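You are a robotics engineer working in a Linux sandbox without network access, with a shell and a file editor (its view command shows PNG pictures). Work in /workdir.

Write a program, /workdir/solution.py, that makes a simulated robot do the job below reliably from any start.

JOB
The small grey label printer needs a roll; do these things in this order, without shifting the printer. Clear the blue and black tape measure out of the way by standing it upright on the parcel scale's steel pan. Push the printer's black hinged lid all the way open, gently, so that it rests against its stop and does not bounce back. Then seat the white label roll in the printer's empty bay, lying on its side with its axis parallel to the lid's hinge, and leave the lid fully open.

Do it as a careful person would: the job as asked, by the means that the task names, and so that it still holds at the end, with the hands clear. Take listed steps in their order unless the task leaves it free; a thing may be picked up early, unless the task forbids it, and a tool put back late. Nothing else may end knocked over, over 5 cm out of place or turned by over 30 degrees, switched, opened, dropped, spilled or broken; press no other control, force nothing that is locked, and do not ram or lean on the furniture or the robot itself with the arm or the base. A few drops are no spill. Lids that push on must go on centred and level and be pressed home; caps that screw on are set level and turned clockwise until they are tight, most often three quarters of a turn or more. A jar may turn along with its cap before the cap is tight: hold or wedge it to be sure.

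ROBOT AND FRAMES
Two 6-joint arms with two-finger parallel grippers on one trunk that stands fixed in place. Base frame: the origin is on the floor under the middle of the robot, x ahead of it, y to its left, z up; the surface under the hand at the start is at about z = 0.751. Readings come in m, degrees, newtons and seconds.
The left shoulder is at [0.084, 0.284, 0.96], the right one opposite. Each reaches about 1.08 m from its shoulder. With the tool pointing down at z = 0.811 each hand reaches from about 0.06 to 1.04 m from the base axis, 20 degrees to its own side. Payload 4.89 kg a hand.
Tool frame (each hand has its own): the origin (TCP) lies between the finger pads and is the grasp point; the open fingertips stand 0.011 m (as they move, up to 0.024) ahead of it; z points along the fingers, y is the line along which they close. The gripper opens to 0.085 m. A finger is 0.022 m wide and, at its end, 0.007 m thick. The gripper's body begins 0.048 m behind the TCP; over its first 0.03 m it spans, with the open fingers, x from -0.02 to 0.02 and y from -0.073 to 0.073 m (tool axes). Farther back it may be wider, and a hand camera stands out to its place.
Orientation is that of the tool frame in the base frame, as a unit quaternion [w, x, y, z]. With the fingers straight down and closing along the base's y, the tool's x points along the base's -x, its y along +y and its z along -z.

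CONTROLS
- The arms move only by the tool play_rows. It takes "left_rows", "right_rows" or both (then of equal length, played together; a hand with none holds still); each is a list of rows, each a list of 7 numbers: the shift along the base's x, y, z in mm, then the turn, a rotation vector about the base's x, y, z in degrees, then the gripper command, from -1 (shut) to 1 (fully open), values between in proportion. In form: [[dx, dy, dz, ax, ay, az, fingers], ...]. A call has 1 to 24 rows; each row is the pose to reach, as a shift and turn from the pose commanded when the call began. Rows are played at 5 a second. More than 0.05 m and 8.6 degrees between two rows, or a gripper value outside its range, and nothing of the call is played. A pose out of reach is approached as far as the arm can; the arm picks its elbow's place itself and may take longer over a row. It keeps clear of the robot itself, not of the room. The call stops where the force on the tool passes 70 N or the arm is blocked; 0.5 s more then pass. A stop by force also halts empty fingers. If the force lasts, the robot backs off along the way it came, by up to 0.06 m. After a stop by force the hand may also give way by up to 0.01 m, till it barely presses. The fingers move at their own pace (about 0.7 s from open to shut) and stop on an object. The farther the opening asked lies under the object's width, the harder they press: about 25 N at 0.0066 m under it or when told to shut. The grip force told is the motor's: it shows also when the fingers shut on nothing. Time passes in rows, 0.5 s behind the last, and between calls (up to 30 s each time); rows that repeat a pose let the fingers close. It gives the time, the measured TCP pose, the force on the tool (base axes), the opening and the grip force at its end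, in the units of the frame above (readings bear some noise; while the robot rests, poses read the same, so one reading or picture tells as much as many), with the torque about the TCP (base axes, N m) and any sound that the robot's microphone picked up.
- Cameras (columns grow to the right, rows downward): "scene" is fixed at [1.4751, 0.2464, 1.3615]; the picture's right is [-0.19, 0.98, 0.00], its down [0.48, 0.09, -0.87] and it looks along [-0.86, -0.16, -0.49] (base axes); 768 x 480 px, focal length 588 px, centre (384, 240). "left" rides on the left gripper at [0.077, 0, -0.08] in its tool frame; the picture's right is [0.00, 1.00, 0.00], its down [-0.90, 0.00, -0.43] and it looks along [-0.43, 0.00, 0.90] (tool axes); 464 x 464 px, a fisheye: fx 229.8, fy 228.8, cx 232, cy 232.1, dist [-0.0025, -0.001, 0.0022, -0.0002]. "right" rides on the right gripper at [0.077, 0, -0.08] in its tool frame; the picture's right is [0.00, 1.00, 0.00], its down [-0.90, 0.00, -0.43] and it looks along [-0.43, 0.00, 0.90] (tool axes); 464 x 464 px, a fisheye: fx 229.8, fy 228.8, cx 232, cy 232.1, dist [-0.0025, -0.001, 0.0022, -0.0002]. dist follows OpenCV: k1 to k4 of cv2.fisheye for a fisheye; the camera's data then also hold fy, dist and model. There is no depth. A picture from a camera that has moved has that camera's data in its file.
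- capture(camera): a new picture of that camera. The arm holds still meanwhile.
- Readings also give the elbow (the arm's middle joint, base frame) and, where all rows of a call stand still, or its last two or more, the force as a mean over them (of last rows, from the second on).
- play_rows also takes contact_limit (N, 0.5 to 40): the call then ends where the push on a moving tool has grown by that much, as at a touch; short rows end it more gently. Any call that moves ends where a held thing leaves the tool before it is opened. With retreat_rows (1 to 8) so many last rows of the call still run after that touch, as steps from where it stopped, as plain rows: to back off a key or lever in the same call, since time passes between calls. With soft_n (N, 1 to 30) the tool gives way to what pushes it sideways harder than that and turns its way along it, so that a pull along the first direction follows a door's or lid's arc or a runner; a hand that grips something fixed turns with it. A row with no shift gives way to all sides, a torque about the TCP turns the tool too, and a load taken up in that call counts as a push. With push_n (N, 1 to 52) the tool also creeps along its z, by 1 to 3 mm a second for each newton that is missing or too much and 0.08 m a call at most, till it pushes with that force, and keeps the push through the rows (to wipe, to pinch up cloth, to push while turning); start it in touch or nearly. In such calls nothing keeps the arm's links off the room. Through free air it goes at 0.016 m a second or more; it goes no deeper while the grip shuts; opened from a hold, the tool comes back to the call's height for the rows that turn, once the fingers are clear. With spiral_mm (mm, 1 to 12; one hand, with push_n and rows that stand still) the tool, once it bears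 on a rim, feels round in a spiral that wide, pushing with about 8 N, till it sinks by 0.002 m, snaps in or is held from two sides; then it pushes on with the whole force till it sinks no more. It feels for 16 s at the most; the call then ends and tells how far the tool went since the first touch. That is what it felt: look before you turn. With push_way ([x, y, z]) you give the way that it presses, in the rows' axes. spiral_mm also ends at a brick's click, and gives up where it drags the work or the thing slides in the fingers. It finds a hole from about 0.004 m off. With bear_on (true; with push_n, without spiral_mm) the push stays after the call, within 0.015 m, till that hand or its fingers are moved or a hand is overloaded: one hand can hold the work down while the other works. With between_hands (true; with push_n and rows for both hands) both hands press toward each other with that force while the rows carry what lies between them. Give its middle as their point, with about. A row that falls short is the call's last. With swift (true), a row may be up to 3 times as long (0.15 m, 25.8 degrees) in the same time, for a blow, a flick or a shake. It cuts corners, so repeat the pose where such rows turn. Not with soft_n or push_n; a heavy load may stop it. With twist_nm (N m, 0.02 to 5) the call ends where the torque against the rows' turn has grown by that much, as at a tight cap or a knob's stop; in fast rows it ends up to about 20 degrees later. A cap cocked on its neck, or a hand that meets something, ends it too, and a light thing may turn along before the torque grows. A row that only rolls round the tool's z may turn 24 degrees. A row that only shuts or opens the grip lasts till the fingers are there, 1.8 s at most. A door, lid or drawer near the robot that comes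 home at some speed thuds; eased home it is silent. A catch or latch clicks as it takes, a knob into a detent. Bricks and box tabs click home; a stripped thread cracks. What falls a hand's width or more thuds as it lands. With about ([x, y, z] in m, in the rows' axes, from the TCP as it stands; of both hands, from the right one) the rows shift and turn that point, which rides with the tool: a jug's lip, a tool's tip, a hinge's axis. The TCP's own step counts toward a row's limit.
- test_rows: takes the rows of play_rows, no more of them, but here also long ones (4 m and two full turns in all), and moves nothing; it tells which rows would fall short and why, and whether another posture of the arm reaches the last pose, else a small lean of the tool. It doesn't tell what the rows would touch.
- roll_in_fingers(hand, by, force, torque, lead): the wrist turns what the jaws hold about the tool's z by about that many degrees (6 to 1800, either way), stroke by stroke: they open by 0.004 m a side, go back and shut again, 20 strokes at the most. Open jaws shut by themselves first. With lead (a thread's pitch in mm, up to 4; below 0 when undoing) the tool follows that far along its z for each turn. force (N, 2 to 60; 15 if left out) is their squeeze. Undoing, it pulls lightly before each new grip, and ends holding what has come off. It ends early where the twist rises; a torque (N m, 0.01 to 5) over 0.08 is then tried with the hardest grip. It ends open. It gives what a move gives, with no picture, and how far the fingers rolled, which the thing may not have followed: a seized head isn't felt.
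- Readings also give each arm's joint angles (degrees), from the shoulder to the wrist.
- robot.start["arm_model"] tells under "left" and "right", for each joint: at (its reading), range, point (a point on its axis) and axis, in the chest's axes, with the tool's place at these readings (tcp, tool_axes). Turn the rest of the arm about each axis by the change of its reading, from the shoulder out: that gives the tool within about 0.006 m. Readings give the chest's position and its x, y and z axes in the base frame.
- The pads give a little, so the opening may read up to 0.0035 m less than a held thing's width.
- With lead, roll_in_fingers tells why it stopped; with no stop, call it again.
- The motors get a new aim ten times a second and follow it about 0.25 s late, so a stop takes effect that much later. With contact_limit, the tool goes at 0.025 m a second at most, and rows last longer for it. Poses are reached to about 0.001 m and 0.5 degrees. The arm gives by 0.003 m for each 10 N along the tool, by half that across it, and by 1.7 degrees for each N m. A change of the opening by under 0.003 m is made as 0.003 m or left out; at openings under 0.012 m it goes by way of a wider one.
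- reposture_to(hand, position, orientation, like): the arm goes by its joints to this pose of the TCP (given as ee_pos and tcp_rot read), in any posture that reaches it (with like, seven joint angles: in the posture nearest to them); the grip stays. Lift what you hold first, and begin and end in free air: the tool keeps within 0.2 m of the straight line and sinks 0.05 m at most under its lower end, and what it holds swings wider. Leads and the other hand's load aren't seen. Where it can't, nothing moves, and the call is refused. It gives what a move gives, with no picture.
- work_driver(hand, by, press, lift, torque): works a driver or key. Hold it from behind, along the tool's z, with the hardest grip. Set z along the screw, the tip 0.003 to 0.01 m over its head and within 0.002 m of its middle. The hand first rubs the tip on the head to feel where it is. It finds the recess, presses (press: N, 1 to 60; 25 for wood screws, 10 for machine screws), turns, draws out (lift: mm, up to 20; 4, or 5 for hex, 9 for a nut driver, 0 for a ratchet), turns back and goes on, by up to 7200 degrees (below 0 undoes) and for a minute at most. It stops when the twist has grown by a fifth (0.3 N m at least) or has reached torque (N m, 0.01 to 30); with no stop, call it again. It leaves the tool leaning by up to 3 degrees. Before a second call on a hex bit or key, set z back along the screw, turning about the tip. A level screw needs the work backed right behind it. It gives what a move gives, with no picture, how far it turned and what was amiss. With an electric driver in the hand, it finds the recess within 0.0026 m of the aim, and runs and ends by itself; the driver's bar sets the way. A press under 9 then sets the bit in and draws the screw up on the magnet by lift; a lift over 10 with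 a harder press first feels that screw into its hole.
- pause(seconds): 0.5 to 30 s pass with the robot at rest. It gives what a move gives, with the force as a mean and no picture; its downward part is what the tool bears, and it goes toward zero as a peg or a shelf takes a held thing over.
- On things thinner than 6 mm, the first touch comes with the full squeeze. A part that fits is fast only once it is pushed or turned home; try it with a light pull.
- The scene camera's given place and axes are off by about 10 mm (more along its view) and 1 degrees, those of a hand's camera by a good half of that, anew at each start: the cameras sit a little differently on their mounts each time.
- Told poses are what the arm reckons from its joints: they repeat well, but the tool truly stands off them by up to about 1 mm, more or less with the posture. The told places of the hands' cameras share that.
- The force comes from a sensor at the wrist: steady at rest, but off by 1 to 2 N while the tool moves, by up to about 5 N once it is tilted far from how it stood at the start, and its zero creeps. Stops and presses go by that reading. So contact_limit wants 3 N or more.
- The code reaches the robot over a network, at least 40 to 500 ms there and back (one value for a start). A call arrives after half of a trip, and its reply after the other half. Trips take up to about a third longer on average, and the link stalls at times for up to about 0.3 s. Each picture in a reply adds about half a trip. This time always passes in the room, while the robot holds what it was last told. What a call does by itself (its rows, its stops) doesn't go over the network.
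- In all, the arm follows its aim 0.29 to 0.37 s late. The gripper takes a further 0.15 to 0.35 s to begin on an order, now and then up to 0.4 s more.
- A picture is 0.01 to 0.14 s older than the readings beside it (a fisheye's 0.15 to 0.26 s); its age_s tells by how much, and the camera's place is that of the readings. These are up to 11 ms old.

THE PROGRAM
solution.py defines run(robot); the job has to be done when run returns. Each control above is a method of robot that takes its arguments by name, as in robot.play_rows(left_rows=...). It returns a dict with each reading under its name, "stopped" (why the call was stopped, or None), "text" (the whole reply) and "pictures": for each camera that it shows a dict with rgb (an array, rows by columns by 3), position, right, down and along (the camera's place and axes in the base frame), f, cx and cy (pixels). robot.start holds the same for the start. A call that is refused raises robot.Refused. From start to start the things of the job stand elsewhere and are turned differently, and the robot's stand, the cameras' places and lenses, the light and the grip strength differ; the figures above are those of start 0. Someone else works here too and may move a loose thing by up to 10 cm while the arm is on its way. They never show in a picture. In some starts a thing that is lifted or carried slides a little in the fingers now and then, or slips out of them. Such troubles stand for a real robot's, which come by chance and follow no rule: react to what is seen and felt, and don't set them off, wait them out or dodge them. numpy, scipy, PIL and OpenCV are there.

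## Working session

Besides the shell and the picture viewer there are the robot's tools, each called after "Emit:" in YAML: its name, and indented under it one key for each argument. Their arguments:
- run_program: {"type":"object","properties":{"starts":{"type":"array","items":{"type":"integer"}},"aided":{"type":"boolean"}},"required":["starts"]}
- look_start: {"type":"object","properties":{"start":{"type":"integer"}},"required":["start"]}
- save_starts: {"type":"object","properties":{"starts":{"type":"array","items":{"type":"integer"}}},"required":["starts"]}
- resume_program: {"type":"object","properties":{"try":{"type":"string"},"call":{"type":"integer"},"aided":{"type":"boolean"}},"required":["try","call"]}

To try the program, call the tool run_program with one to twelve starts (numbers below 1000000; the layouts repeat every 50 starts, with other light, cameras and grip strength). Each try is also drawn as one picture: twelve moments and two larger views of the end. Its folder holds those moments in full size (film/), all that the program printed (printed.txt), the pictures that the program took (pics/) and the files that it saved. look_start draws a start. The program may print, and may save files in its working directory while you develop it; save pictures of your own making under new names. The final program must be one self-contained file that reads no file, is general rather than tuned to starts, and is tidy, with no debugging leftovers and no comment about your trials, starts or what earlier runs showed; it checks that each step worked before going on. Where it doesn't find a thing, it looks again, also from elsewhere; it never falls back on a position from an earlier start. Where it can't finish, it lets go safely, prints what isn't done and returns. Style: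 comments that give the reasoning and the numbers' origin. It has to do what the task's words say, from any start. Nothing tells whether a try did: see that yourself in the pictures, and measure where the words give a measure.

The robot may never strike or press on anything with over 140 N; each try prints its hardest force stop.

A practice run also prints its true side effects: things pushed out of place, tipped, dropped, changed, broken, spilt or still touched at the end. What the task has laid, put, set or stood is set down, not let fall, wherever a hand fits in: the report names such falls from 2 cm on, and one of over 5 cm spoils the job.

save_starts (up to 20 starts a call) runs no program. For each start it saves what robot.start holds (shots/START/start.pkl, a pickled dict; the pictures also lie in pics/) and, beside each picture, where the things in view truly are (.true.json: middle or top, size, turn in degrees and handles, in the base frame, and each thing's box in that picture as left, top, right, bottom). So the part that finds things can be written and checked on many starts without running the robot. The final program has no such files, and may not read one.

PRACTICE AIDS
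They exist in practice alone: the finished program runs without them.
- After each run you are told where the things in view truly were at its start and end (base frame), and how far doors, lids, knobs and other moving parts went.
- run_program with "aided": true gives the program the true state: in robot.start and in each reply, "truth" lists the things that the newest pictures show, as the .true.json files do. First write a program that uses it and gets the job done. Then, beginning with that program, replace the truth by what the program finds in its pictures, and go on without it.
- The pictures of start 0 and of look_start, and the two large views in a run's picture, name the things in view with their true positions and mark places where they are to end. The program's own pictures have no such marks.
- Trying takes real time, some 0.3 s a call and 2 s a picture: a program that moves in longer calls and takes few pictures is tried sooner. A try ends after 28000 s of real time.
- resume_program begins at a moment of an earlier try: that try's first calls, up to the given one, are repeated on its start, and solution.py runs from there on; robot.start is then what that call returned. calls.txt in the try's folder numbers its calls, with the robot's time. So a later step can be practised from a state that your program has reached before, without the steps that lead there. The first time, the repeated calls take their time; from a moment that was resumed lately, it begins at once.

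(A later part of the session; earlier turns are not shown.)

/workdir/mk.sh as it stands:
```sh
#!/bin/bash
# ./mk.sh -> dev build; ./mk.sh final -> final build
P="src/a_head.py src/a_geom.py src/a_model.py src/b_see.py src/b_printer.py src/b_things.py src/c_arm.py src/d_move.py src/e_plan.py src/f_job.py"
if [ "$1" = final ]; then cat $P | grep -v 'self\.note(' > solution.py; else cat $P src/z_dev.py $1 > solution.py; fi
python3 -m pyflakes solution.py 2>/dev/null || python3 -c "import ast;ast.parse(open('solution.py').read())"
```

Emit:
run_program:
  starts: [2005,77,104,135,300,304,334,324]
  aided: true

```text
start 2005: the program ran to its end; ended at 432 s after 152 calls; force stops 0; side effects: none; picture: runs/070_start2005/film.png
truly, at the start (base frame, m): tape measure middle [0.923, 0.067, 0.906], turned -97.0 degrees; scale platter top [0.804, -0.329, 0.81], turned -100.0 degrees; printer lid middle [0.921, 0.067, 0.867], turned to -0.0 degrees (shut 0.0, open 100.0); label roll middle [0.341, -0.079, 0.789], turned -104.0 degrees; bench lamp switch middle [0.579, 0.347, 1.142], turned to 8.0 degrees (shut -8.0, open 8.0); daylight lamp box middle [0.516, -0.429, 0.862], turned -97.0 degrees; tare button middle [0.632, -0.362, 0.797], slid to -0.0 (shut 0.0, open 0.003); print button middle [0.814, 0.125, 0.876], slid to -0.0 (shut 0.0, open 0.003); short carton flap middle [0.759, -0.514, 1.046], turned to 120.0 degrees (shut 0.0, open 120.0); cleaning rag middle [0.441, 0.246, 0.75], its own corners [[0.308, 0.308, 0.749], [0.309, 0.305, 0.751], [0.568, 0.309, 0.751], [0.569, 0.311, 0.75]], 52% lying open; printer switch middle [0.804, 0.036, 0.876], turned to -8.0 degrees (shut -8.0, open 8.0); scale switch middle [0.621, -0.426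, 0.797], turned to 8.0 degrees (shut -8.0, open 8.0)
truly, at the end (base frame, m): tape measure middle [0.766, -0.223, 0.843], turned 162.0 degrees; scale platter top [0.804, -0.329, 0.81], turned -100.0 degrees; printer lid middle [0.994, 0.059, 0.927], turned to 100.0 degrees (shut 0.0, open 100.0); label roll middle [0.918, 0.07, 0.808], turned 84.0 degrees; bench lamp switch middle [0.579, 0.347, 1.142], turned to 8.0 degrees (shut -8.0, open 8.0); long carton flap middle [0.581, -0.759, 1.051], turned to 120.0 degrees (shut 0.0, open 120.0); short carton flap middle [0.759, -0.514, 1.046], turned to 120.0 degrees (shut 0.0, open 120.0); daylight lamp box middle [0.499, -0.563, 0.862], turned -92.0 degrees; daylight lamp box middle [0.516, -0.429, 0.862], turned -97.0 degrees; daylight lamp box middle [0.486, -0.697, 0.862], turned -101.0 degrees
truly, parts that move: printer lid turns from 0 (shut) to 100 (open) degrees: -0 at the start, -0 to 100 on the way, 100 at the end; bench lamp switch turns from -8 (shut) to 8 (open) degrees: 8 at the start, 8 to 8 on the way, 8 at the end; tare button slides from 0 (shut) to 3 (open) mm: -0 at the start, -0 to -0 on the way, -0 at the end; print button slides from 0 (shut) to 3 (open) mm: -0 at the start, -0 to -0 on the way, -0 at the end; short carton flap turns from 0 (shut) to 120 (open) degrees: 120 at the start, 120 to 120 on the way, 120 at the end; printer switch turns from -8 (shut) to 8 (open) degrees: -8 at the start, -8 to -8 on the way, -8 at the end; scale switch turns from -8 (shut) to 8 (open) degrees: 8 at the start, 8 to 8 on the way, 8 at the end; long carton flap turns from 0 (shut) to 120 (open) degrees: 120 at the start, 120 to 120 on the way, 120 at the end

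start 77: the program ran to its end; ended at 391 s after 129 calls; force stops 0; side effects: none; picture: runs/070_start77/film.png
truly, at the start (base frame, m): tape measure middle [0.851, 0.139, 0.915], turned -91.0 degrees; scale platter top [0.702, -0.11, 0.819], turned 2.0 degrees; printer lid middle [0.849, 0.139, 0.876], turned to -0.0 degrees (shut 0.0, open 100.0); label roll middle [0.476, 0.118, 0.798], turned -127.0 degrees; bench lamp switch middle [0.482, 0.385, 1.151], turned to 8.0 degrees (shut -8.0, open 8.0); daylight lamp box middle [0.493, -0.393, 0.871], turned -91.0 degrees; short carton flap middle [0.743, -0.454, 1.055], turned to 120.0 degrees (shut 0.0, open 120.0); parcel scale middle [0.703, -0.14, 0.79], turned 2.0 degrees; print button middle [0.737, 0.187, 0.885], slid to -0.0 (shut 0.0, open 0.003); printer switch middle [0.735, 0.097, 0.885], turned to -8.0 degrees (shut -8.0, open 8.0); tare button middle [0.77, -0.272, 0.806], slid to -0.0 (shut 0.0, open 0.003); cleaning rag middle [0.354, 0.272, 0.759], its own corners [[0.216, 0.322, 0.758], [0.217, 0.318, 0.76], [0.475, 0.347, 0.76], [0.476, 0.349, 0.759]], 52% lying open
truly, at the end (base frame, m): tape measure middle [0.697, -0.111, 0.852], turned -116.0 degrees; scale platter top [0.702, -0.11, 0.819], turned 2.0 degrees; printer lid middle [0.922, 0.139, 0.936], turned to 100.0 degrees (shut 0.0, open 100.0); label roll middle [0.845, 0.141, 0.817], turned -91.0 degrees; long carton flap middle [0.588, -0.715, 1.06], turned to 120.0 degrees (shut 0.0, open 120.0); short carton flap middle [0.743, -0.454, 1.055], turned to 120.0 degrees (shut 0.0, open 120.0); daylight lamp box middle [0.488, -0.528, 0.871], turned -86.0 degrees; daylight lamp box middle [0.493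, -0.393, 0.871], turned -91.0 degrees; daylight lamp box middle [0.488, -0.663, 0.871], turned -95.0 degrees; daylight lamp box middle [0.684, -0.526, 0.882], turned -1.0 degrees
truly, parts that move: printer lid turns from 0 (shut) to 100 (open) degrees: -0 at the start, -0 to 100 on the way, 100 at the end; bench lamp switch turns from -8 (shut) to 8 (open) degrees: 8 at the start, 8 to 8 on the way, 8 at the end; short carton flap turns from 0 (shut) to 120 (open) degrees: 120 at the start, 120 to 120 on the way, 120 at the end; print button slides from 0 (shut) to 3 (open) mm: -0 at the start, -0 to -0 on the way, -0 at the end; printer switch turns from -8 (shut) to 8 (open) degrees: -8 at the start, -8 to -8 on the way, -8 at the end; tare button slides from 0 (shut) to 3 (open) mm: -0 at the start, -0 to -0 on the way, -0 at the end; long carton flap turns from 0 (shut) to 120 (open) degrees: 120 at the start, 120 to 120 on the way, 120 at the end; long carton flap turns from 0 (shut) to 120 (open) degrees: 120 at the start, 120 to 120 on the way, 120 at the end

start 104: the program ran to its end; ended at 375 s after 127 calls; force stops 0; side effects: none; picture: runs/070_start104/film.png
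truly, at the start (base frame, m): tape measure middle [0.944, 0.177, 0.916], turned -85.0 degrees; scale platter top [0.877, -0.225, 0.819], turned 3.0 degrees; printer lid middle [0.942, 0.177, 0.877], turned to -0.0 degrees (shut 0.0, open 100.0); label roll middle [0.51, -0.106, 0.798], turned -164.0 degrees; bench lamp switch middle [0.551, 0.383, 1.152], turned to 8.0 degrees (shut -8.0, open 8.0); daylight lamp box middle [0.644, -0.39, 0.871], turned -85.0 degrees; cleaning rag middle [0.436, 0.256, 0.76], its own corners [[0.293, 0.291, 0.759], [0.295, 0.288, 0.761], [0.548, 0.344, 0.761], [0.548, 0.346, 0.759]], 52% lying open; print button middle [0.826, 0.212, 0.885], slid to -0.0 (shut 0.0, open 0.003)
truly, at the end (base frame, m): tape measure middle [0.819, -0.185, 0.853], turned -174.0 degrees; scale platter top [0.877, -0.225, 0.819], turned 3.0 degrees; printer lid middle [1.015, 0.181, 0.937], turned to 100.0 degrees (shut 0.0, open 100.0); label roll middle [0.937, 0.18, 0.817], turned -86.0 degrees; daylight lamp box middle [0.653, -0.524, 0.871], turned -80.0 degrees; long carton flap middle [0.773, -0.7, 1.06], turned to 120.0 degrees (shut 0.0, open 120.0); daylight lamp box middle [0.644, -0.39, 0.871], turned -85.0 degrees
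truly, parts that move: printer lid turns from 0 (shut) to 100 (open) degrees: -0 at the start, -0 to 100 on the way, 100 at the end; bench lamp switch turns from -8 (shut) to 8 (open) degrees: 8 at the start, 8 to 8 on the way, 8 at the end; print button slides from 0 (shut) to 3 (open) mm: -0 at the start, -0 to -0 on the way, -0 at the end; long carton flap turns from 0 (shut) to 120 (open) degrees: 120 at the start, -0.2 to 120 on the way, 120 at the end; printer switch turns from -8 (shut) to 8 (open) degrees: -8 at the start, -8 to -8 on the way, -8 at the end; long carton flap turns from 0 (shut) to 120 (open) degrees: -0.2 at the start, -0.2 to -0.2 on the way, -0.2 at the end; long carton flap turns from 0 (shut) to 120 (open) degrees: 120 at the start, 120 to 120 on the way, 120 at the end; short carton flap turns from 0 (shut) to 120 (open) degrees: 120 at the start, 120 to 120 on the way, 120 at the end

start 135: the program ran to its end; ended at 340 s after 122 calls; force stops 0; side effects: none; picture: runs/070_start135/film.png
truly, at the start (base frame, m): tape measure middle [0.951, 0.116, 0.905], turned -96.0 degrees; scale platter top [0.861, -0.206, 0.809], turned -96.0 degrees; printer lid middle [0.949, 0.116, 0.866], turned to -0.0 degrees (shut 0.0, open 100.0); label roll middle [0.368, 0.038, 0.788], turned 78.0 degrees; bench lamp switch middle [0.604, 0.392, 1.141], turned to 8.0 degrees (shut -8.0, open 8.0); daylight lamp box middle [0.549, -0.384, 0.861], turned -96.0 degrees; short carton flap middle [0.793, -0.466, 1.045], turned to 120.0 degrees (shut 0.0, open 120.0); cleaning rag middle [0.467, 0.29, 0.749], its own corners [[0.333, 0.351, 0.749], [0.334, 0.348, 0.75], [0.593, 0.355, 0.75], [0.594, 0.357, 0.749]], 52%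 lying open; print button middle [0.841, 0.173, 0.875], slid to -0.0 (shut 0.0, open 0.003); tare button middle [0.691, -0.25, 0.796], slid to -0.0 (shut 0.0, open 0.003)
truly, at the end (base frame, m): tape measure middle [0.82, -0.111, 0.842], turned -176.0 degrees; scale platter top [0.861, -0.206, 0.809], turned -96.0 degrees; printer lid middle [1.022, 0.109, 0.927], turned to 100.0 degrees (shut 0.0, open 100.0); label roll middle [0.945, 0.114, 0.807], turned 84.0 degrees; long carton flap middle [0.617, -0.713, 1.05], turned to 120.0 degrees (shut 0.0, open 120.0); daylight lamp box middle [0.533, -0.518, 0.861], turned -91.0 degrees; daylight lamp box middle [0.549, -0.384, 0.861], turned -96.0 degrees; daylight lamp box middle [0.521, -0.652, 0.861], turned -100.0 degrees; short carton flap middle [0.793, -0.466, 1.045], turned to 120.0 degrees (shut 0.0, open 120.0)
truly, parts that move: printer lid turns from 0 (shut) to 100 (open) degrees: -0 at the start, -0 to 100 on the way, 100 at the end; bench lamp switch turns from -8 (shut) to 8 (open) degrees: 8 at the start, 8 to 8 on the way, 8 at the end; short carton flap turns from 0 (shut) to 120 (open) degrees: 120 at the start, 120 to 120 on the way, 120 at the end; print button slides from 0 (shut) to 3 (open) mm: -0 at the start, -0 to -0 on the way, -0 at the end; tare button slides from 0 (shut) to 3 (open) mm: -0 at the start, -0 to -0 on the way, -0 at the end; long carton flap turns from 0 (shut) to 120 (open) degrees: 120 at the start, 120 to 120 on the way, 120 at the end; printer switch turns from -8 (shut) to 8 (open) degrees: -8 at the start, -8 to -8 on the way, -8 at the end; scale switch turns from -8 (shut) to 8 (open) degrees: 8 at the start, 8 to 8 on the way, 8 at the end

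start 300: the program ran to its end; ended at 403 s after 127 calls; force stops 0; side effects: none; picture: runs/070_start300/film.png
truly, at the start (base frame, m): tape measure middle [0.889, 0.233, 0.911], turned -88.0 degrees; scale platter top [0.848, -0.099, 0.814], turned -88.0 degrees; printer lid middle [0.888, 0.233, 0.872], turned to -0.0 degrees (shut 0.0, open 100.0); label roll middle [0.359, 0.141, 0.793], turned 122.0 degrees; bench lamp switch middle [0.506, 0.455, 1.146], turned to 8.0 degrees (shut -8.0, open 8.0); daylight lamp box middle [0.565, -0.32, 0.866], turned -88.0 degrees; tare button middle [0.686, -0.167, 0.802], slid to -0.0 (shut 0.0, open 0.003); short carton flap middle [0.818, -0.366, 1.05], turned to 120.0 degrees (shut 0.0, open 120.0); scale switch middle [0.689, -0.233, 0.802], turned to 8.0 degrees (shut -8.0, open 8.0); daylight lamp box middle [0.569, -0.455, 0.866], turned -83.0 degrees; daylight lamp box middle [0.764, -0.441, 0.877], turned 2.0 degrees; parcel scale middle [0.818, -0.1, 0.785], turned -88.0 degrees
truly, at the end (base frame, m): tape measure middle [0.848, -0.099, 0.848], turned -168.0 degrees; printer lid middle [0.961, 0.237, 0.932], turned to 100.0 degrees (shut 0.0, open 100.0); label roll middle [0.884, 0.233, 0.812], turned -87.0 degrees; long carton flap middle [0.681, -0.636, 1.055], turned to 120.0 degrees (shut 0.0, open 120.0); daylight lamp box middle [0.569, -0.455, 0.866], turned -83.0 degrees; daylight lamp box middle [0.577, -0.59, 0.866], turned -92.0 degrees; daylight lamp box middle [0.565, -0.32, 0.866], turned -88.0 degrees
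truly, parts that move: printer lid turns from 0 (shut) to 100 (open) degrees: -0 at the start, -0 to 100 on the way, 100 at the end; bench lamp switch turns from -8 (shut) to 8 (open) degrees: 8 at the start, 8 to 8 on the way, 8 at the end; tare button slides from 0 (shut) to 3 (open) mm: -0 at the start, -0 to -0 on the way, -0 at the end; short carton flap turns from 0 (shut) to 120 (open) degrees: 120 at the start, 120 to 120 on the way, 120 at the end; scale switch turns from -8 (shut) to 8 (open) degrees: 8 at the start, 8 to 8 on the way, 8 at the end; long carton flap turns from 0 (shut) to 120 (open) degrees: 120 at the start, 120 to 120 on the way, 120 at the end; printer switch turns from -8 (shut) to 8 (open) degrees: -8 at the start, -8 to -8 on the way, -8 at the end; print button slides from 0 (shut) to 3 (open) mm: -0 at the start, -0 to -0 on the way, -0 at the end

start 304: the program ran to its end; ended at 452 s after 155 calls; force stops 0; side effects: none; picture: runs/070_start304/film.png
truly, at the start (base frame, m): tape measure middle [0.944, 0.177, 0.909], turned -85.0 degrees; scale platter top [0.877, -0.225, 0.812], turned 3.0 degrees; printer lid middle [0.942, 0.177, 0.87], turned to -0.0 degrees (shut 0.0, open 100.0); label roll middle [0.51, -0.106, 0.791], turned -164.0 degrees; cleaning rag middle [0.436, 0.256, 0.753], its own corners [[0.293, 0.291, 0.752], [0.295, 0.288, 0.754], [0.548, 0.344, 0.754], [0.548, 0.346, 0.752]], 52% lying open; daylight lamp box middle [0.644, -0.39, 0.864], turned -85.0 degrees; print button middle [0.826, 0.212, 0.879], slid to -0.0 (shut 0.0, open 0.003); printer switch middle [0.833, 0.123, 0.879], turned to -8.0 degrees (shut -8.0, open 8.0)
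truly, at the end (base frame, m): tape measure middle [0.835, -0.177, 0.846], turned 162.0 degrees; scale platter top [0.877, -0.225, 0.812], turned 3.0 degrees; printer lid middle [1.015, 0.181, 0.93], turned to 99.8 degrees (shut 0.0, open 100.0); label roll middle [0.937, 0.179, 0.81], turned -86.0 degrees; daylight lamp box middle [0.653, -0.524, 0.864], turned -80.0 degrees; long carton flap middle [0.773, -0.7, 1.054], turned to 120.0 degrees (shut 0.0, open 120.0)
truly, parts that move: printer lid turns from 0 (shut) to 100 (open) degrees: -0 at the start, -0 to 100 on the way, 99.8 at the end; print button slides from 0 (shut) to 3 (open) mm: -0 at the start, -0 to -0 on the way, -0 at the end; printer switch turns from -8 (shut) to 8 (open) degrees: -8 at the start, -8 to -8 on the way, -8 at the end; long carton flap turns from 0 (shut) to 120 (open) degrees: 120 at the start, -0.2 to 120 on the way, 120 at the end; long carton flap turns from 0 (shut) to 120 (open) degrees: -0.2 at the start, -0.2 to -0.2 on the way, -0.2 at the end; long carton flap turns from 0 (shut) to 120 (open) degrees: 120 at the start, 120 to 120 on the way, 120 at the end; short carton flap turns from 0 (shut) to 120 (open) degrees: 120 at the start, 120 to 120 on the way, 120 at the end; tare button slides from 0 (shut) to 3 (open) mm: -0 at the start, -0 to -0 on the way, -0 at the end

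start 334: the program ran to its end; ended at 407 s after 126 calls; force stops 0; side effects: none; picture: runs/070_start334/film.png
truly, at the start (base frame, m): tape measure middle [0.898, 0.074, 0.904], turned -95.0 degrees; scale platter top [0.794, -0.238, 0.808], turned -103.0 degrees; printer lid middle [0.896, 0.075, 0.865], turned to -0.0 degrees (shut 0.0, open 100.0); label roll middle [0.516, -0.041, 0.787], turned -62.0 degrees; bench lamp switch middle [0.545, 0.343, 1.14], turned to 8.0 degrees (shut -8.0, open 8.0); short carton flap middle [0.753, -0.511, 1.044], turned to 120.0 degrees (shut 0.0, open 120.0); daylight lamp box middle [0.508, -0.435, 0.86], turned -95.0 degrees; tare button middle [0.62, -0.261, 0.795], slid to -0.0 (shut 0.0, open 0.003); scale switch middle [0.605, -0.325, 0.795], turned to 8.0 degrees (shut -8.0, open 8.0); print button middle [0.787, 0.129, 0.874], slid to -0.0 (shut 0.0, open 0.003); printer switch middle [0.78, 0.039, 0.874], turned to -8.0 degrees (shut -8.0, open 8.0); parcel scale middle [0.765, -0.231, 0.779], turned -103.0 degrees; cleaning rag middle [0.41, 0.237, 0.748], its own corners [[0.275, 0.295, 0.747], [0.276, 0.292, 0.749], [0.535, 0.305, 0.749], [0.536, 0.307, 0.748]], 52% lying open; daylight lamp box middle [0.495, -0.569, 0.86], turned -90.0 degrees; daylight lamp box middle [0.69, -0.579, 0.871], turned -5.0 degrees
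truly, at the end (base frame, m): tape measure middle [0.793, -0.235, 0.841], turned 138.0 degrees; printer lid middle [0.969, 0.068, 0.925], turned to 100.0 degrees (shut 0.0, open 100.0); label roll middle [0.892, 0.077, 0.806], turned -95.0 degrees; bench lamp switch middle [0.545, 0.343, 1.14], turned to 8.0 degrees (shut -8.0, open 8.0); long carton flap middle [0.584, -0.762, 1.049], turned to 120.0 degrees (shut 0.0, open 120.0); short carton flap middle [0.753, -0.511, 1.044], turned to 120.0 degrees (shut 0.0, open 120.0); daylight lamp box middle [0.495, -0.569, 0.86], turned -90.0 degrees; daylight lamp box middle [0.508, -0.435, 0.86], turned -95.0 degrees; daylight lamp box middle [0.486, -0.704, 0.86], turned -99.0 degrees
truly, parts that move: printer lid turns from 0 (shut) to 100 (open) degrees: -0 at the start, -0 to 100 on the way, 100 at the end; bench lamp switch turns from -8 (shut) to 8 (open) degrees: 8 at the start, 8 to 8 on the way, 8 at the end; short carton flap turns from 0 (shut) to 120 (open) degrees: 120 at the start, 120 to 120 on the way, 120 at the end; tare button slides from 0 (shut) to 3 (open) mm: -0 at the start, -0 to -0 on the way, -0 at the end; scale switch turns from -8 (shut) to 8 (open) degrees: 8 at the start, 8 to 8 on the way, 8 at the end; print button slides from 0 (shut) to 3 (open) mm: -0 at the start, -0 to -0 on the way, -0 at the end; printer switch turns from -8 (shut) to 8 (open) degrees: -8 at the start, -8 to -8 on the way, -8 at the end; long carton flap turns from 0 (shut) to 120 (open) degrees: 120 at the start, 120 to 120 on the way, 120 at the end

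start 324: the program ran to its end; ended at 354 s after 128 calls; force stops 0; side effects: none; picture: runs/070_start324/film.png
truly, at the start (base frame, m): tape measure middle [0.873, 0.224, 0.903], turned -86.0 degrees; scale platter top [0.797, -0.188, 0.807], turned 97.0 degrees; printer lid middle [0.872, 0.224, 0.864], turned to -0.0 degrees (shut 0.0, open 100.0); label roll middle [0.464, 0.097, 0.786], turned -156.0 degrees; bench lamp switch middle [0.482, 0.432, 1.139], turned to 8.0 degrees (shut -8.0, open 8.0); print button middle [0.756, 0.26, 0.873], slid to -0.0 (shut 0.0, open 0.003); printer switch middle [0.763, 0.171, 0.873], turned to -8.0 degrees (shut -8.0, open 8.0); daylight lamp box middle [0.57, -0.341, 0.859], turned -86.0 degrees; cleaning rag middle [0.366, 0.307, 0.747], its own corners [[0.223, 0.342, 0.747], [0.225, 0.339, 0.748], [0.479, 0.394, 0.748], [0.479, 0.396, 0.747]], 52% lying open
truly, at the end (base frame, m): tape measure middle [0.793, -0.185, 0.84], turned -164.0 degrees; scale platter top [0.797, -0.188, 0.807], turned 97.0 degrees; printer lid middle [0.945, 0.23, 0.925], turned to 100.0 degrees (shut 0.0, open 100.0); label roll middle [0.868, 0.227, 0.805], turned -85.0 degrees; long carton flap middle [0.697, -0.652, 1.048], turned to 120.0 degrees (shut 0.0, open 120.0); daylight lamp box middle [0.578, -0.475, 0.859], turned -81.0 degrees; daylight lamp box middle [0.592, -0.61, 0.859], turned -90.0 degrees; daylight lamp box middle [0.57, -0.341, 0.859], turned -86.0 degrees
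truly, parts that move: printer lid turns from 0 (shut) to 100 (open) degrees: -0 at the start, -0 to 100 on the way, 100 at the end; bench lamp switch turns from -8 (shut) to 8 (open) degrees: 8 at the start, 8 to 8 on the way, 8 at the end; print button slides from 0 (shut) to 3 (open) mm: -0 at the start, -0 to -0 on the way, -0 at the end; printer switch turns from -8 (shut) to 8 (open) degrees: -8 at the start, -8 to -8 on the way, -8 at the end; long carton flap turns from 0 (shut) to 120 (open) degrees: 120 at the start, 120 to 120 on the way, 120 at the end; scale switch turns from -8 (shut) to 8 (open) degrees: 8 at the start, 8 to 8 on the way, 8 at the end; tare button slides from 0 (shut) to 3 (open) mm: -0 at the start, -0 to -0 on the way, -0 at the end; short carton flap turns from 0 (shut) to 120 (open) degrees: 120 at the start, 120 to 120 on the way, 120 at the end
```

```bash
cd /workdir; python3 brief.py 070; grep -H ' rocked \| light \| touch ' runs/070*/notes.txt | cut -c10-150
```

```text
77 down1 tilt16 ajar2.6/2.9N p1.8 p2.8 p1.8 p2.7 in2.7 stop100.5 seat-0 bay[0.64 1.68 0.92] END 390s  100 0 [0 1 0 ] [0 0 0 ] 
104 down5 tilt27 ajar2.6/1.3N p0.3 p0.8 p1.0 in1.0 stop99.5 seat1 bay[0.15 0.73 0.38] END 375s  100 0 [-1 -1 0 ] [-1 0 0 ] 
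135 down1 tilt8 ajar2.6/1.4N p2.3 p2.6 p2.8 in2.8 stop100.5 seat-0 bay[0.92 1.3 0.72] END 340s  100 0 [0 0 0 ] [0 0 0 ] 
300 down0 tilt8 ajar2.6/1.6N p1.8 p2.4 p3.0 in3.0 stop100.0 seat-0 bay[1.32 1.61 0.75] END 403s  100 0 [1 1 0 ] [0 0 0 ] 
304 #29SAG down38 tilt27 ajar2.6/2.1N p1.8 p2.2 p2.5 in2.5 stop100.0 #94near err[-99, 5, 4, -6] #110DROP seat1 bay[0.56 0.7 0.3 ] END 452s  99 8 [-1 -2 0 ] [0 0 0 ] 
      #94 the roll has moved
      #112 the load has slipped out of the fingers
324 down0 tilt8 ajar2.6/2.0N p2.4 p3.6 p2.9 p3.5 in3.5 stop100.5 seat-0 bay[0.41 1.23 0.58] END 354s  100 0 [0 0 0 ] [0 0 0 ] 
334 down-0 tilt24 ajar2.6/1.3N p1.0 p2.4 p1.5 p2.3 in2.3 stop100.5 seat1 bay[1.06 1.4 0.95] END 407s  100 0 [0 0 0 ] [0 0 0 ] 
2005 down4 #37pan err[-14, -6, 4, 4] tilt12 ajar2.6/2.2N p3.6 p3.3 p3.9 in3.9 stop100.5 #101SAG seat1 bay[0.38 0.44 1.26] END 432s  100 0 [0 1 0 ] [0 0 0 ] 
      #104 the load has slipped out of the fingers
start104/notes.txt:#50 164s touch lid -0.0 [0. 0. 0.] [0. 0. 0.] F [0.2 0.8 1.8] gap 0.0699 0.0007 27.2579
start104/notes.txt:#52 167s light lid 0.0 [0. 0. 0.] [0. 0. 0.] F [ 1.8 -2.1  0. ] gap 0.06
start104/notes.txt:#54 172s rocked lid 3.0 [-1. -1.  0.] [-1.  1.  1.] F [ 3.8 -3.9 -1.4] gap 0.06 21.6
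start135/notes.txt:#48 147s touch lid -0.0 [0. 0. 0.] [0. 0. 0.] F [-0.1  0.3  1.3] gap 0.0705 -0.0003 8.1308
start135/notes.txt:#50 151s light lid -0.0 [0. 0. 0.] [0. 0. 0.] F [-1.4  3.9  1. ] gap 0.0603
start135/notes.txt:#52 155s rocked lid 2.8 [0. 0. 0.] [0. 0. 0.] F [ 0.7  3.9 -1.3] gap 0.0603 19.4
start2005/notes.txt:#50 161s touch lid -0.0 [0. 0. 0.] [0. 0. 0.] F [-0.8  0.8  1.7] gap 0.07 -0.0034 12.3
start2005/notes.txt:#52 164s light lid 0.0 [0. 0. 0.] [0. 0. 0.] F [-0.9 -0.4  0. ] gap 0.0603
start2005/notes.txt:#54 169s rocked lid 3.2 [0. 1. 0.] [0. 0. 0.] F [-1.1  3.2 -1.9] gap 0.0603 20.6
start300/notes.txt:#52 182s touch lid -0.0 [0. 0. 0.] [0. 0. 0.] F [1.  0.8 1.2] gap 0.0703 -0.0001 8.1308
start300/notes.txt:#54 186s light lid -0.0 [0. 0. 0.] [0. 0. 0.] F [0.1 0.2 0.3] gap 0.0605
start300/notes.txt:#56 191s rocked lid 3.1 [1. 1. 0.] [0. 0. 0.] F [-0.2  0.7 -2.7] gap 0.0605 25.5
start304/notes.txt:#49 154s touch lid -0.0 [0. 0. 0.] [0. 0. 0.] F [1.9 0.2 1.2] gap 0.0699 -0.0016 27.2579
start304/notes.txt:#51 157s light lid -0.0 [0. 0. 0.] [0. 0. 0.] F [1.  1.9 0.9] gap 0.06
start304/notes.txt:#53 162s rocked lid 3.3 [ 0. -2.  0.] [0. 0. 0.] F [ 5.6  1.2 -2.7] gap 0.06 30.0
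start324/notes.txt:#49 155s touch lid -0.0 [0. 0. 0.] [0. 0. 0.] F [-0.3  0.1  1.5] gap 0.0699 -0.0001 8.3789
start324/notes.txt:#51 158s light lid -0.0 [0. 0. 0.] [0. 0. 0.] F [-1.5  4.6  0.9] gap 0.0605
start324/notes.txt:#53 163s rocked lid 2.6 [0. 0. 0.] [0. 0. 0.] F [-0.   3.3 -2.4] gap 0.0605 23.8
start334/notes.txt:#48 179s touch lid -0.0 [0. 0. 0.] [0. 0. 0.] F [ 0.2 -1.4  1.7] gap 0.0704 0.0007 24.2265
start334/notes.txt:#50 182s light lid -0.0 [0. 0. 0.] [0. 0. 0.] F [-2.6  2.9  0.9] gap 0.0605
start334/notes.txt:#52 188s rocked lid 3.3 [0. 0. 0.] [0. 0. 0.] F [ 2.1 -0.9 -0.7] gap 0.0605 24.6
start77/notes.txt:#51 175s touch lid -0.0 [0. 0. 0.] [0. 0. 0.] F [-0.5  0.5  0.6] gap 0.0704 0.0 16.4761
start77/notes.txt:#53 179s light lid 0.0 [0. 0. 0.] [0. 0. 0.] F [-0.9  3.9 -0.8] gap 0.0605
start77/notes.txt:#55 184s rocked lid 2.8 [0. 1. 0.] [0. 0. 0.] F [ 1.8  5.3 -3.9] gap 0.0605 20.5
```

```bash
cd /workdir; python3 - <<'E'
import pickle,glob,numpy as np
for f in sorted(glob.glob('runs/070*/calls.pkl')):
    C=pickle.load(open(f,'rb')); g=np.array([(r['left_finger_gap'],r['left_finger_force']) for n,name,k,r in C if 'left_finger_gap' in r])
    print(f,'tape',g[abs(g[:,0]-0.032)<0.004,1].round(1),'rib',g[abs(g[:,0]-0.0603)<0.002,1])
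E
cat > src/x16.py <<'E'

_jaws=jaws
def jaws(w): return _jaws(0.0575 if 0.04<w<0.058 else w)
E
./mk.sh src/x16.py
```

```text
runs/070_start104/calls.pkl tape [22.9 22.6 22.3 22.8 22.8] rib [18.2 22.7 21.6]
runs/070_start135/calls.pkl tape [20.2 19.9 19.7 20.6 20. ] rib [19.4 19.4 19.4]
runs/070_start2005/calls.pkl tape [21.8 21.9 21.6 22.2 22.1] rib [21.9 21.5 20.6]
runs/070_start300/calls.pkl tape [26.  25.7 25.6 25.7 25.4] rib [18.  25.7 25.5]
runs/070_start304/calls.pkl tape [31.9 32.3 32.1 31.9 31.8 31.8 32.3] rib [19.6 30.6 30.  31.7]
runs/070_start324/calls.pkl tape [23.  23.8 24.3 23.8 23.6] rib [18.5 24.  23.8]
runs/070_start334/calls.pkl tape [24.7 24.6 25.1 25.1 24.7 25.3] rib [19.2 24.8 24.6]
runs/070_start77/calls.pkl tape [20.9 20.7 21.1 21.1 20.5] rib [20.3 20.4 20.5]
```

Emit:
run_program:
  starts: [2005,104]
  aided: true

```text
start 2005: the program ran to its end; ended at 925 s after 400 calls; force stops 0; side effects: none; picture: runs/071_start2005/film.png
truly, at the start (base frame, m): tape measure middle [0.923, 0.067, 0.906], turned -97.0 degrees; scale platter top [0.804, -0.329, 0.81], turned -100.0 degrees; printer lid middle [0.921, 0.067, 0.867], turned to -0.0 degrees (shut 0.0, open 100.0); label roll middle [0.341, -0.079, 0.789], turned -104.0 degrees; bench lamp switch middle [0.579, 0.347, 1.142], turned to 8.0 degrees (shut -8.0, open 8.0); daylight lamp box middle [0.516, -0.429, 0.862], turned -97.0 degrees; tare button middle [0.632, -0.362, 0.797], slid to -0.0 (shut 0.0, open 0.003); print button middle [0.814, 0.125, 0.876], slid to -0.0 (shut 0.0, open 0.003); short carton flap middle [0.759, -0.514, 1.046], turned to 120.0 degrees (shut 0.0, open 120.0); cleaning rag middle [0.441, 0.246, 0.75], its own corners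 [[0.308, 0.308, 0.749], [0.309, 0.305, 0.751], [0.568, 0.309, 0.751], [0.569, 0.311, 0.75]], 52% lying open; printer switch middle [0.804, 0.036, 0.876], turned to -8.0 degrees (shut -8.0, open 8.0); scale switch middle [0.621, -0.426, 0.797], turned to 8.0 degrees (shut -8.0, open 8.0)
truly, at the end (base frame, m): tape measure middle [0.76, -0.27, 0.843], turned 142.0 degrees; scale platter top [0.804, -0.329, 0.81], turned -100.0 degrees; printer lid middle [0.994, 0.065, 0.927], turned to 100.0 degrees (shut 0.0, open 100.0); label roll middle [0.917, 0.073, 0.808], turned -95.0 degrees; bench lamp switch middle [0.579, 0.347, 1.142], turned to 8.0 degrees (shut -8.0, open 8.0); long carton flap middle [0.581, -0.759, 1.051], turned to 120.0 degrees (shut 0.0, open 120.0); short carton flap middle [0.759, -0.514, 1.046], turned to 120.0 degrees (shut 0.0, open 120.0); daylight lamp box middle [0.499, -0.563, 0.862], turned -92.0 degrees; daylight lamp box middle [0.516, -0.429, 0.862], turned -97.0 degrees; daylight lamp box middle [0.486, -0.697, 0.862], turned -101.0 degrees
truly, parts that move: printer lid turns from 0 (shut) to 100 (open) degrees: -0 at the start, -0 to 100 on the way, 100 at the end; bench lamp switch turns from -8 (shut) to 8 (open) degrees: 8 at the start, 8 to 8 on the way, 8 at the end; tare button slides from 0 (shut) to 3 (open) mm: -0 at the start, -0 to -0 on the way, -0 at the end; print button slides from 0 (shut) to 3 (open) mm: -0 at the start, -0 to -0 on the way, -0 at the end; short carton flap turns from 0 (shut) to 120 (open) degrees: 120 at the start, 120 to 120 on the way, 120 at the end; printer switch turns from -8 (shut) to 8 (open) degrees: -8 at the start, -8 to -8 on the way, -8 at the end; scale switch turns from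 -8 (shut) to 8 (open) degrees: 8 at the start, 8 to 8 on the way, 8 at the end; long carton flap turns from 0 (shut) to 120 (open) degrees: 120 at the start, 120 to 120 on the way, 120 at the end

start 104: the program ran to its end; ended at 378 s after 130 calls; force stops 0; side effects: none; picture: runs/071_start104/film.png
truly, at the start (base frame, m): tape measure middle [0.944, 0.177, 0.916], turned -85.0 degrees; scale platter top [0.877, -0.225, 0.819], turned 3.0 degrees; printer lid middle [0.942, 0.177, 0.877], turned to -0.0 degrees (shut 0.0, open 100.0); label roll middle [0.51, -0.106, 0.798], turned -164.0 degrees; bench lamp switch middle [0.551, 0.383, 1.152], turned to 8.0 degrees (shut -8.0, open 8.0); daylight lamp box middle [0.644, -0.39, 0.871], turned -85.0 degrees; cleaning rag middle [0.436, 0.256, 0.76], its own corners [[0.293, 0.291, 0.759], [0.295, 0.288, 0.761], [0.548, 0.344, 0.761], [0.548, 0.346, 0.759]], 52% lying open; print button middle [0.826, 0.212, 0.885], slid to -0.0 (shut 0.0, open 0.003)
truly, at the end (base frame, m): tape measure middle [0.82, -0.185, 0.853], turned -174.0 degrees; scale platter top [0.877, -0.225, 0.819], turned 3.0 degrees; printer lid middle [1.015, 0.181, 0.937], turned to 100.0 degrees (shut 0.0, open 100.0); label roll middle [0.938, 0.178, 0.817], turned -86.0 degrees; daylight lamp box middle [0.653, -0.524, 0.871], turned -80.0 degrees; long carton flap middle [0.773, -0.7, 1.06], turned to 120.0 degrees (shut 0.0, open 120.0); daylight lamp box middle [0.644, -0.39, 0.871], turned -85.0 degrees
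truly, parts that move: printer lid turns from 0 (shut) to 100 (open) degrees: -0 at the start, -0 to 100 on the way, 100 at the end; bench lamp switch turns from -8 (shut) to 8 (open) degrees: 8 at the start, 8 to 8 on the way, 8 at the end; print button slides from 0 (shut) to 3 (open) mm: -0 at the start, -0 to -0 on the way, -0 at the end; long carton flap turns from 0 (shut) to 120 (open) degrees: 120 at the start, -0.2 to 120 on the way, 120 at the end; printer switch turns from -8 (shut) to 8 (open) degrees: -8 at the start, -8 to -8 on the way, -8 at the end; long carton flap turns from 0 (shut) to 120 (open) degrees: -0.2 at the start, -0.2 to -0.2 on the way, -0.2 at the end; long carton flap turns from 0 (shut) to 120 (open) degrees: 120 at the start, 120 to 120 on the way, 120 at the end; short carton flap turns from 0 (shut) to 120 (open) degrees: 120 at the start, 120 to 120 on the way, 120 at the end
```

```bash
cd /workdir; python3 brief.py 071; grep -H ' rocked \| light \| touch ' runs/071*/notes.txt | cut -c10-150; cat runs/071*/printed.txt
```

```text
104 down8 tilt27 ajar2.6/2.3N p0.1 p0.7 p0.4 p0.5 in0.5 stop99.5 seat1 bay[0.61 0.89 0.56] END 378s  100 0 [ 0 -2 0 ] [0 0 0 ] 
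2005 down10 tilt12 ajar-0.0/3.8N p0.3 p0.1 p0.1 in0.1 stop103.5 tilt12 ajar-0.0/4.8N ajar-0.0/4.3N ajar-0.0/4.3N p0.7 p0.4 p0.8 in0.8 stop103.5 tilt12 ajar-0.0/3.6N p0.6 p0.7 p0.7 in0.7 stop103.5
      #201 the printer's top is not felt
start104/notes.txt:#50 161s touch lid -0.0 [0. 0. 0.] [0. 0. 0.] F [0.7 0.1 0.7] gap 0.0699 0.0007 27.2579
start104/notes.txt:#52 164s light lid 0.0 [0. 0. 0.] [0. 0. 0.] F [ 1.1 -0.2  0.3] gap 0.06
start104/notes.txt:#54 169s rocked lid 3.6 [ 0. -2.  0.] [0. 0. 0.] F [ 5.1 -2.7 -1.8] gap 0.06 17.1
start2005/notes.txt:#49 153s touch lid -0.0 [0. 0. 0.] [0. 0. 0.] F [-0.4  0.2  0.1] gap 0.07 0.0006 12.3
start2005/notes.txt:#51 160s light lid -0.0 [0. 0. 0.] [0. 0. 0.] F [-0.9  0.7  0. ] gap 0.0603
start2005/notes.txt:#53 165s rocked lid 0.0 [0. 0. 0.] [0. 0. 0.] F [ 1.8  0.  -3.9] gap 0.0603 5.0
start2005/notes.txt:#96 250s touch lid -0.0 [0. 0. 0.] [0. 0. 0.] F [-1.3 -0.3  2.8] gap 0.0708 -0.0005 12.3
start2005/notes.txt:#98 253s light lid -0.0 [0. 0. 0.] [0. 0. 0.] F [-0.7  0.6  2.4] gap 0.0603
start2005/notes.txt:#100 258s rocked lid 0.1 [0. 1. 0.] [0. 0. 0.] F [-4.8  2.4 -5. ] gap 0.0603 21.4
start2005/notes.txt:#103 268s light lid -0.0 [0. 1. 0.] [0. 0. 0.] F [-0.7  0.   2.9] gap 0.0603
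start2005/notes.txt:#105 272s rocked lid 0.0 [0. 1. 0.] [0. 0. 0.] F [ 2.1 -0.3 -3.7] gap 0.0603 4.2
start2005/notes.txt:#108 282s light lid -0.0 [0. 1. 0.] [0. 0. 0.] F [-0.7  1.4  2.5] gap 0.0603
start2005/notes.txt:#110 287s rocked lid 0.0 [0. 1. 0.] [0. 0. 0.] F [ 1.7 -0.8 -4.3] gap 0.0603 4.4
start2005/notes.txt:#153 371s touch lid -0.0 [0. 1. 0.] [0. 0. 0.] F [-0.7  0.4  3.3] gap 0.0708 -0.0002 12.3
start2005/notes.txt:#155 378s light lid -0.0 [0. 1. 0.] [0. 0. 0.] F [-0.9  0.4  2.7] gap 0.0603
start2005/notes.txt:#157 383s rocked lid 0.0 [0. 1. 0.] [0. 0. 0.] F [-1.5 -0.3 -3.6] gap 0.0603 4.4
start2005/notes.txt:#207 482s touch lid -0.0 [0. 1. 0.] [0. 0. 0.] F [-1.   0.8  2.6] gap 0.0708 -0.0003 12.3
start2005/notes.txt:#209 486s light lid -0.0 [0. 1. 0.] [0. 0. 0.] F [ 0.4 -3.1  1.6] gap 0.0603
start2005/notes.txt:#211 490s rocked lid 0.1 [0. 3. 0.] [0. 0. 0.] F [-4.9  0.2 -7.3] gap 0.0603 21.0
start2005/notes.txt:#214 501s light lid -0.0 [0. 3. 0.] [0. 0. 0.] F [-0.6 -0.3  2.5] gap 0.0603
start2005/notes.txt:#216 505s rocked lid -0.0 [1. 3. 0.] [0. 0. 0.] F [ 0.3 -1.9  1.1] gap 0.0584 1.2
start2005/notes.txt:#261 594s touch lid -0.0 [1. 3. 0.] [0. 0. 0.] F [-1.2  1.3  3. ] gap 0.0708 -0.0004 12.3
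start2005/notes.txt:#263 598s light lid -0.0 [1. 3. 0.] [0. 0. 0.] F [-5.5  1.   3.2] gap 0.0603
start2005/notes.txt:#265 602s rocked lid 0.4 [0. 4. 0.] [-1.  0.  0.] F [-8.4  1.5 -2.2] gap 0.0603 21.1
start2005/notes.txt:#314 698s touch lid -0.0 [0. 4. 0.] [-1.  0.  0.] F [-2.   1.   3.2] gap 0.0704 -0.0006 12.3
start2005/notes.txt:#316 705s light lid -0.0 [0. 4. 0.] [-1.  0.  0.] F [-1.5  0.1  3. ] gap 0.0603
start2005/notes.txt:#318 710s rocked lid 0.0 [0. 4. 0.] [-1.  0.  0.] F [-1.4  0.2 -4.3] gap 0.0603 5.2
start2005/notes.txt:#321 717s light lid -0.0 [0. 4. 0.] [-1.  0.  0.] F [-0.6  0.6  2.6] gap 0.0603
start2005/notes.txt:#323 721s rocked lid 2.6 [0. 6. 0.] [-1.  0.  0.] F [-0.5  0.6 -0.2] gap 0.0603 21.2
```

```bash
cd /workdir; cat calls.py | head -20; python3 calls.py 071_start2005 197 208 | cut -c1-220
```

```text
import pickle,sys,numpy as np
np.set_printoptions(precision=1,suppress=True,linewidth=200)
for n,name,k,r in pickle.load(open('runs/%s/calls.pkl'%sys.argv[1],'rb')):
    if int(sys.argv[2])<=n<=int(sys.argv[3]) and name!='capture':
        sd='right' if 'right_rows' in k else 'left'; rows=k.get(sd+'_rows',[[]])
        print(n,r['time_s'],len(rows),np.array(rows[-1]),k.get('contact_limit'),r[sd+'_ee_pos'],r[sd+'_force'],r[sd+'_ft_torque'],r[sd+'_finger_gap'],r[sd+'_finger_force'],str(r['stopped'])[:18],r[sd+'_joint angles'] if len(sys.argv)>4 else '')
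197 459.9 1 [0.  0.  0.  0.  0.  0.  0.6] None [0.8607, 0.0734, 0.9199] [-0.4, -0.2, 0.0] [0.02, -0.09, 0.04] 0.0704 0.0 None 
198 461.7 5 [  0.   -0.4 -20.5  -0.3  -0.    0.4   0.6] 4.0 [0.8612, 0.0734, 0.8995] [-0.3, -0.1, 0.8] [-0.01, -0.03, 0.03] 0.0704 0.0 None 
199 465.6 15 [  0.    0.  -14.   -0.    0.   -0.    0.6] 8.0 [0.8613, 0.073, 0.8918] [-1.4, 1.1, 2.4] [-0.17, -0.08, -0.04] 0.0708 0.4 stopped in row 15  
200 467.8 7 [-0.6  0.  -6.4  0.5 -0.  -0.1  0.6] 8.5 [0.8611, 0.071, 0.8907] [1.1, -1.4, 9.9] [-0.48, -0.05, 0.04] 0.0724 4.2 None 
201 468.9 2 [ 0.   0.  35.  -0.  -0.  -0.   0.6] None [0.86, 0.0723, 0.9193] [-0.3, 0.1, -0.9] [-0.03, -0.08, 0.0] 0.0704 0.1 None 
202 471.4 7 [-10.3 -37.7 128.2   9.7  -8.9   3.7   1. ] None [0.8501, 0.0356, 1.0472] [-0.7, 0.2, -1.0] [-0.01, -0.17, 0.0] 0.0853 0.0 None 
204 474.2 6 [  11.2   38.1 -126.8  -10.1    9.2   -3.2    0.6] None [0.8615, 0.0729, 0.9212] [-0.6, 0.3, 0.4] [-0.06, -0.09, 0.02] 0.0704 0.1 None 
205 475.9 5 [ -0.2   0.8 -21.8   0.2  -0.1  -0.3   0.6] 4.0 [0.8615, 0.0741, 0.8991] [-0.4, -0.1, 0.4] [0.0, -0.07, 0.02] 0.0704 0.2 None 
206 479.7 15 [  0.    0.  -14.   -0.   -0.   -0.    0.6] 8.0 [0.8617, 0.0733, 0.8919] [-1.3, 0.3, 3.0] [-0.06, -0.13, 0.01] 0.0704 0.4 stopped in row 15  
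207 482.0 7 [-0.4  0.4 -6.5  0.5 -0.   0.3  0.6] 8.5 [0.8615, 0.0732, 0.8922] [-0.9, 0.9, 2.6] [-0.14, -0.08, -0.02] 0.0708 0.8 stopped in row 7 ( 
208 483.0 1 [-0.2  0.5  2.9 -0.1 -0.1  0.1  0.6] None [0.8614, 0.0744, 0.8944] [-0.7, 0.5, -0.4] [-0.08, -0.12, -0.01] 0.0704 0.0 None 
```

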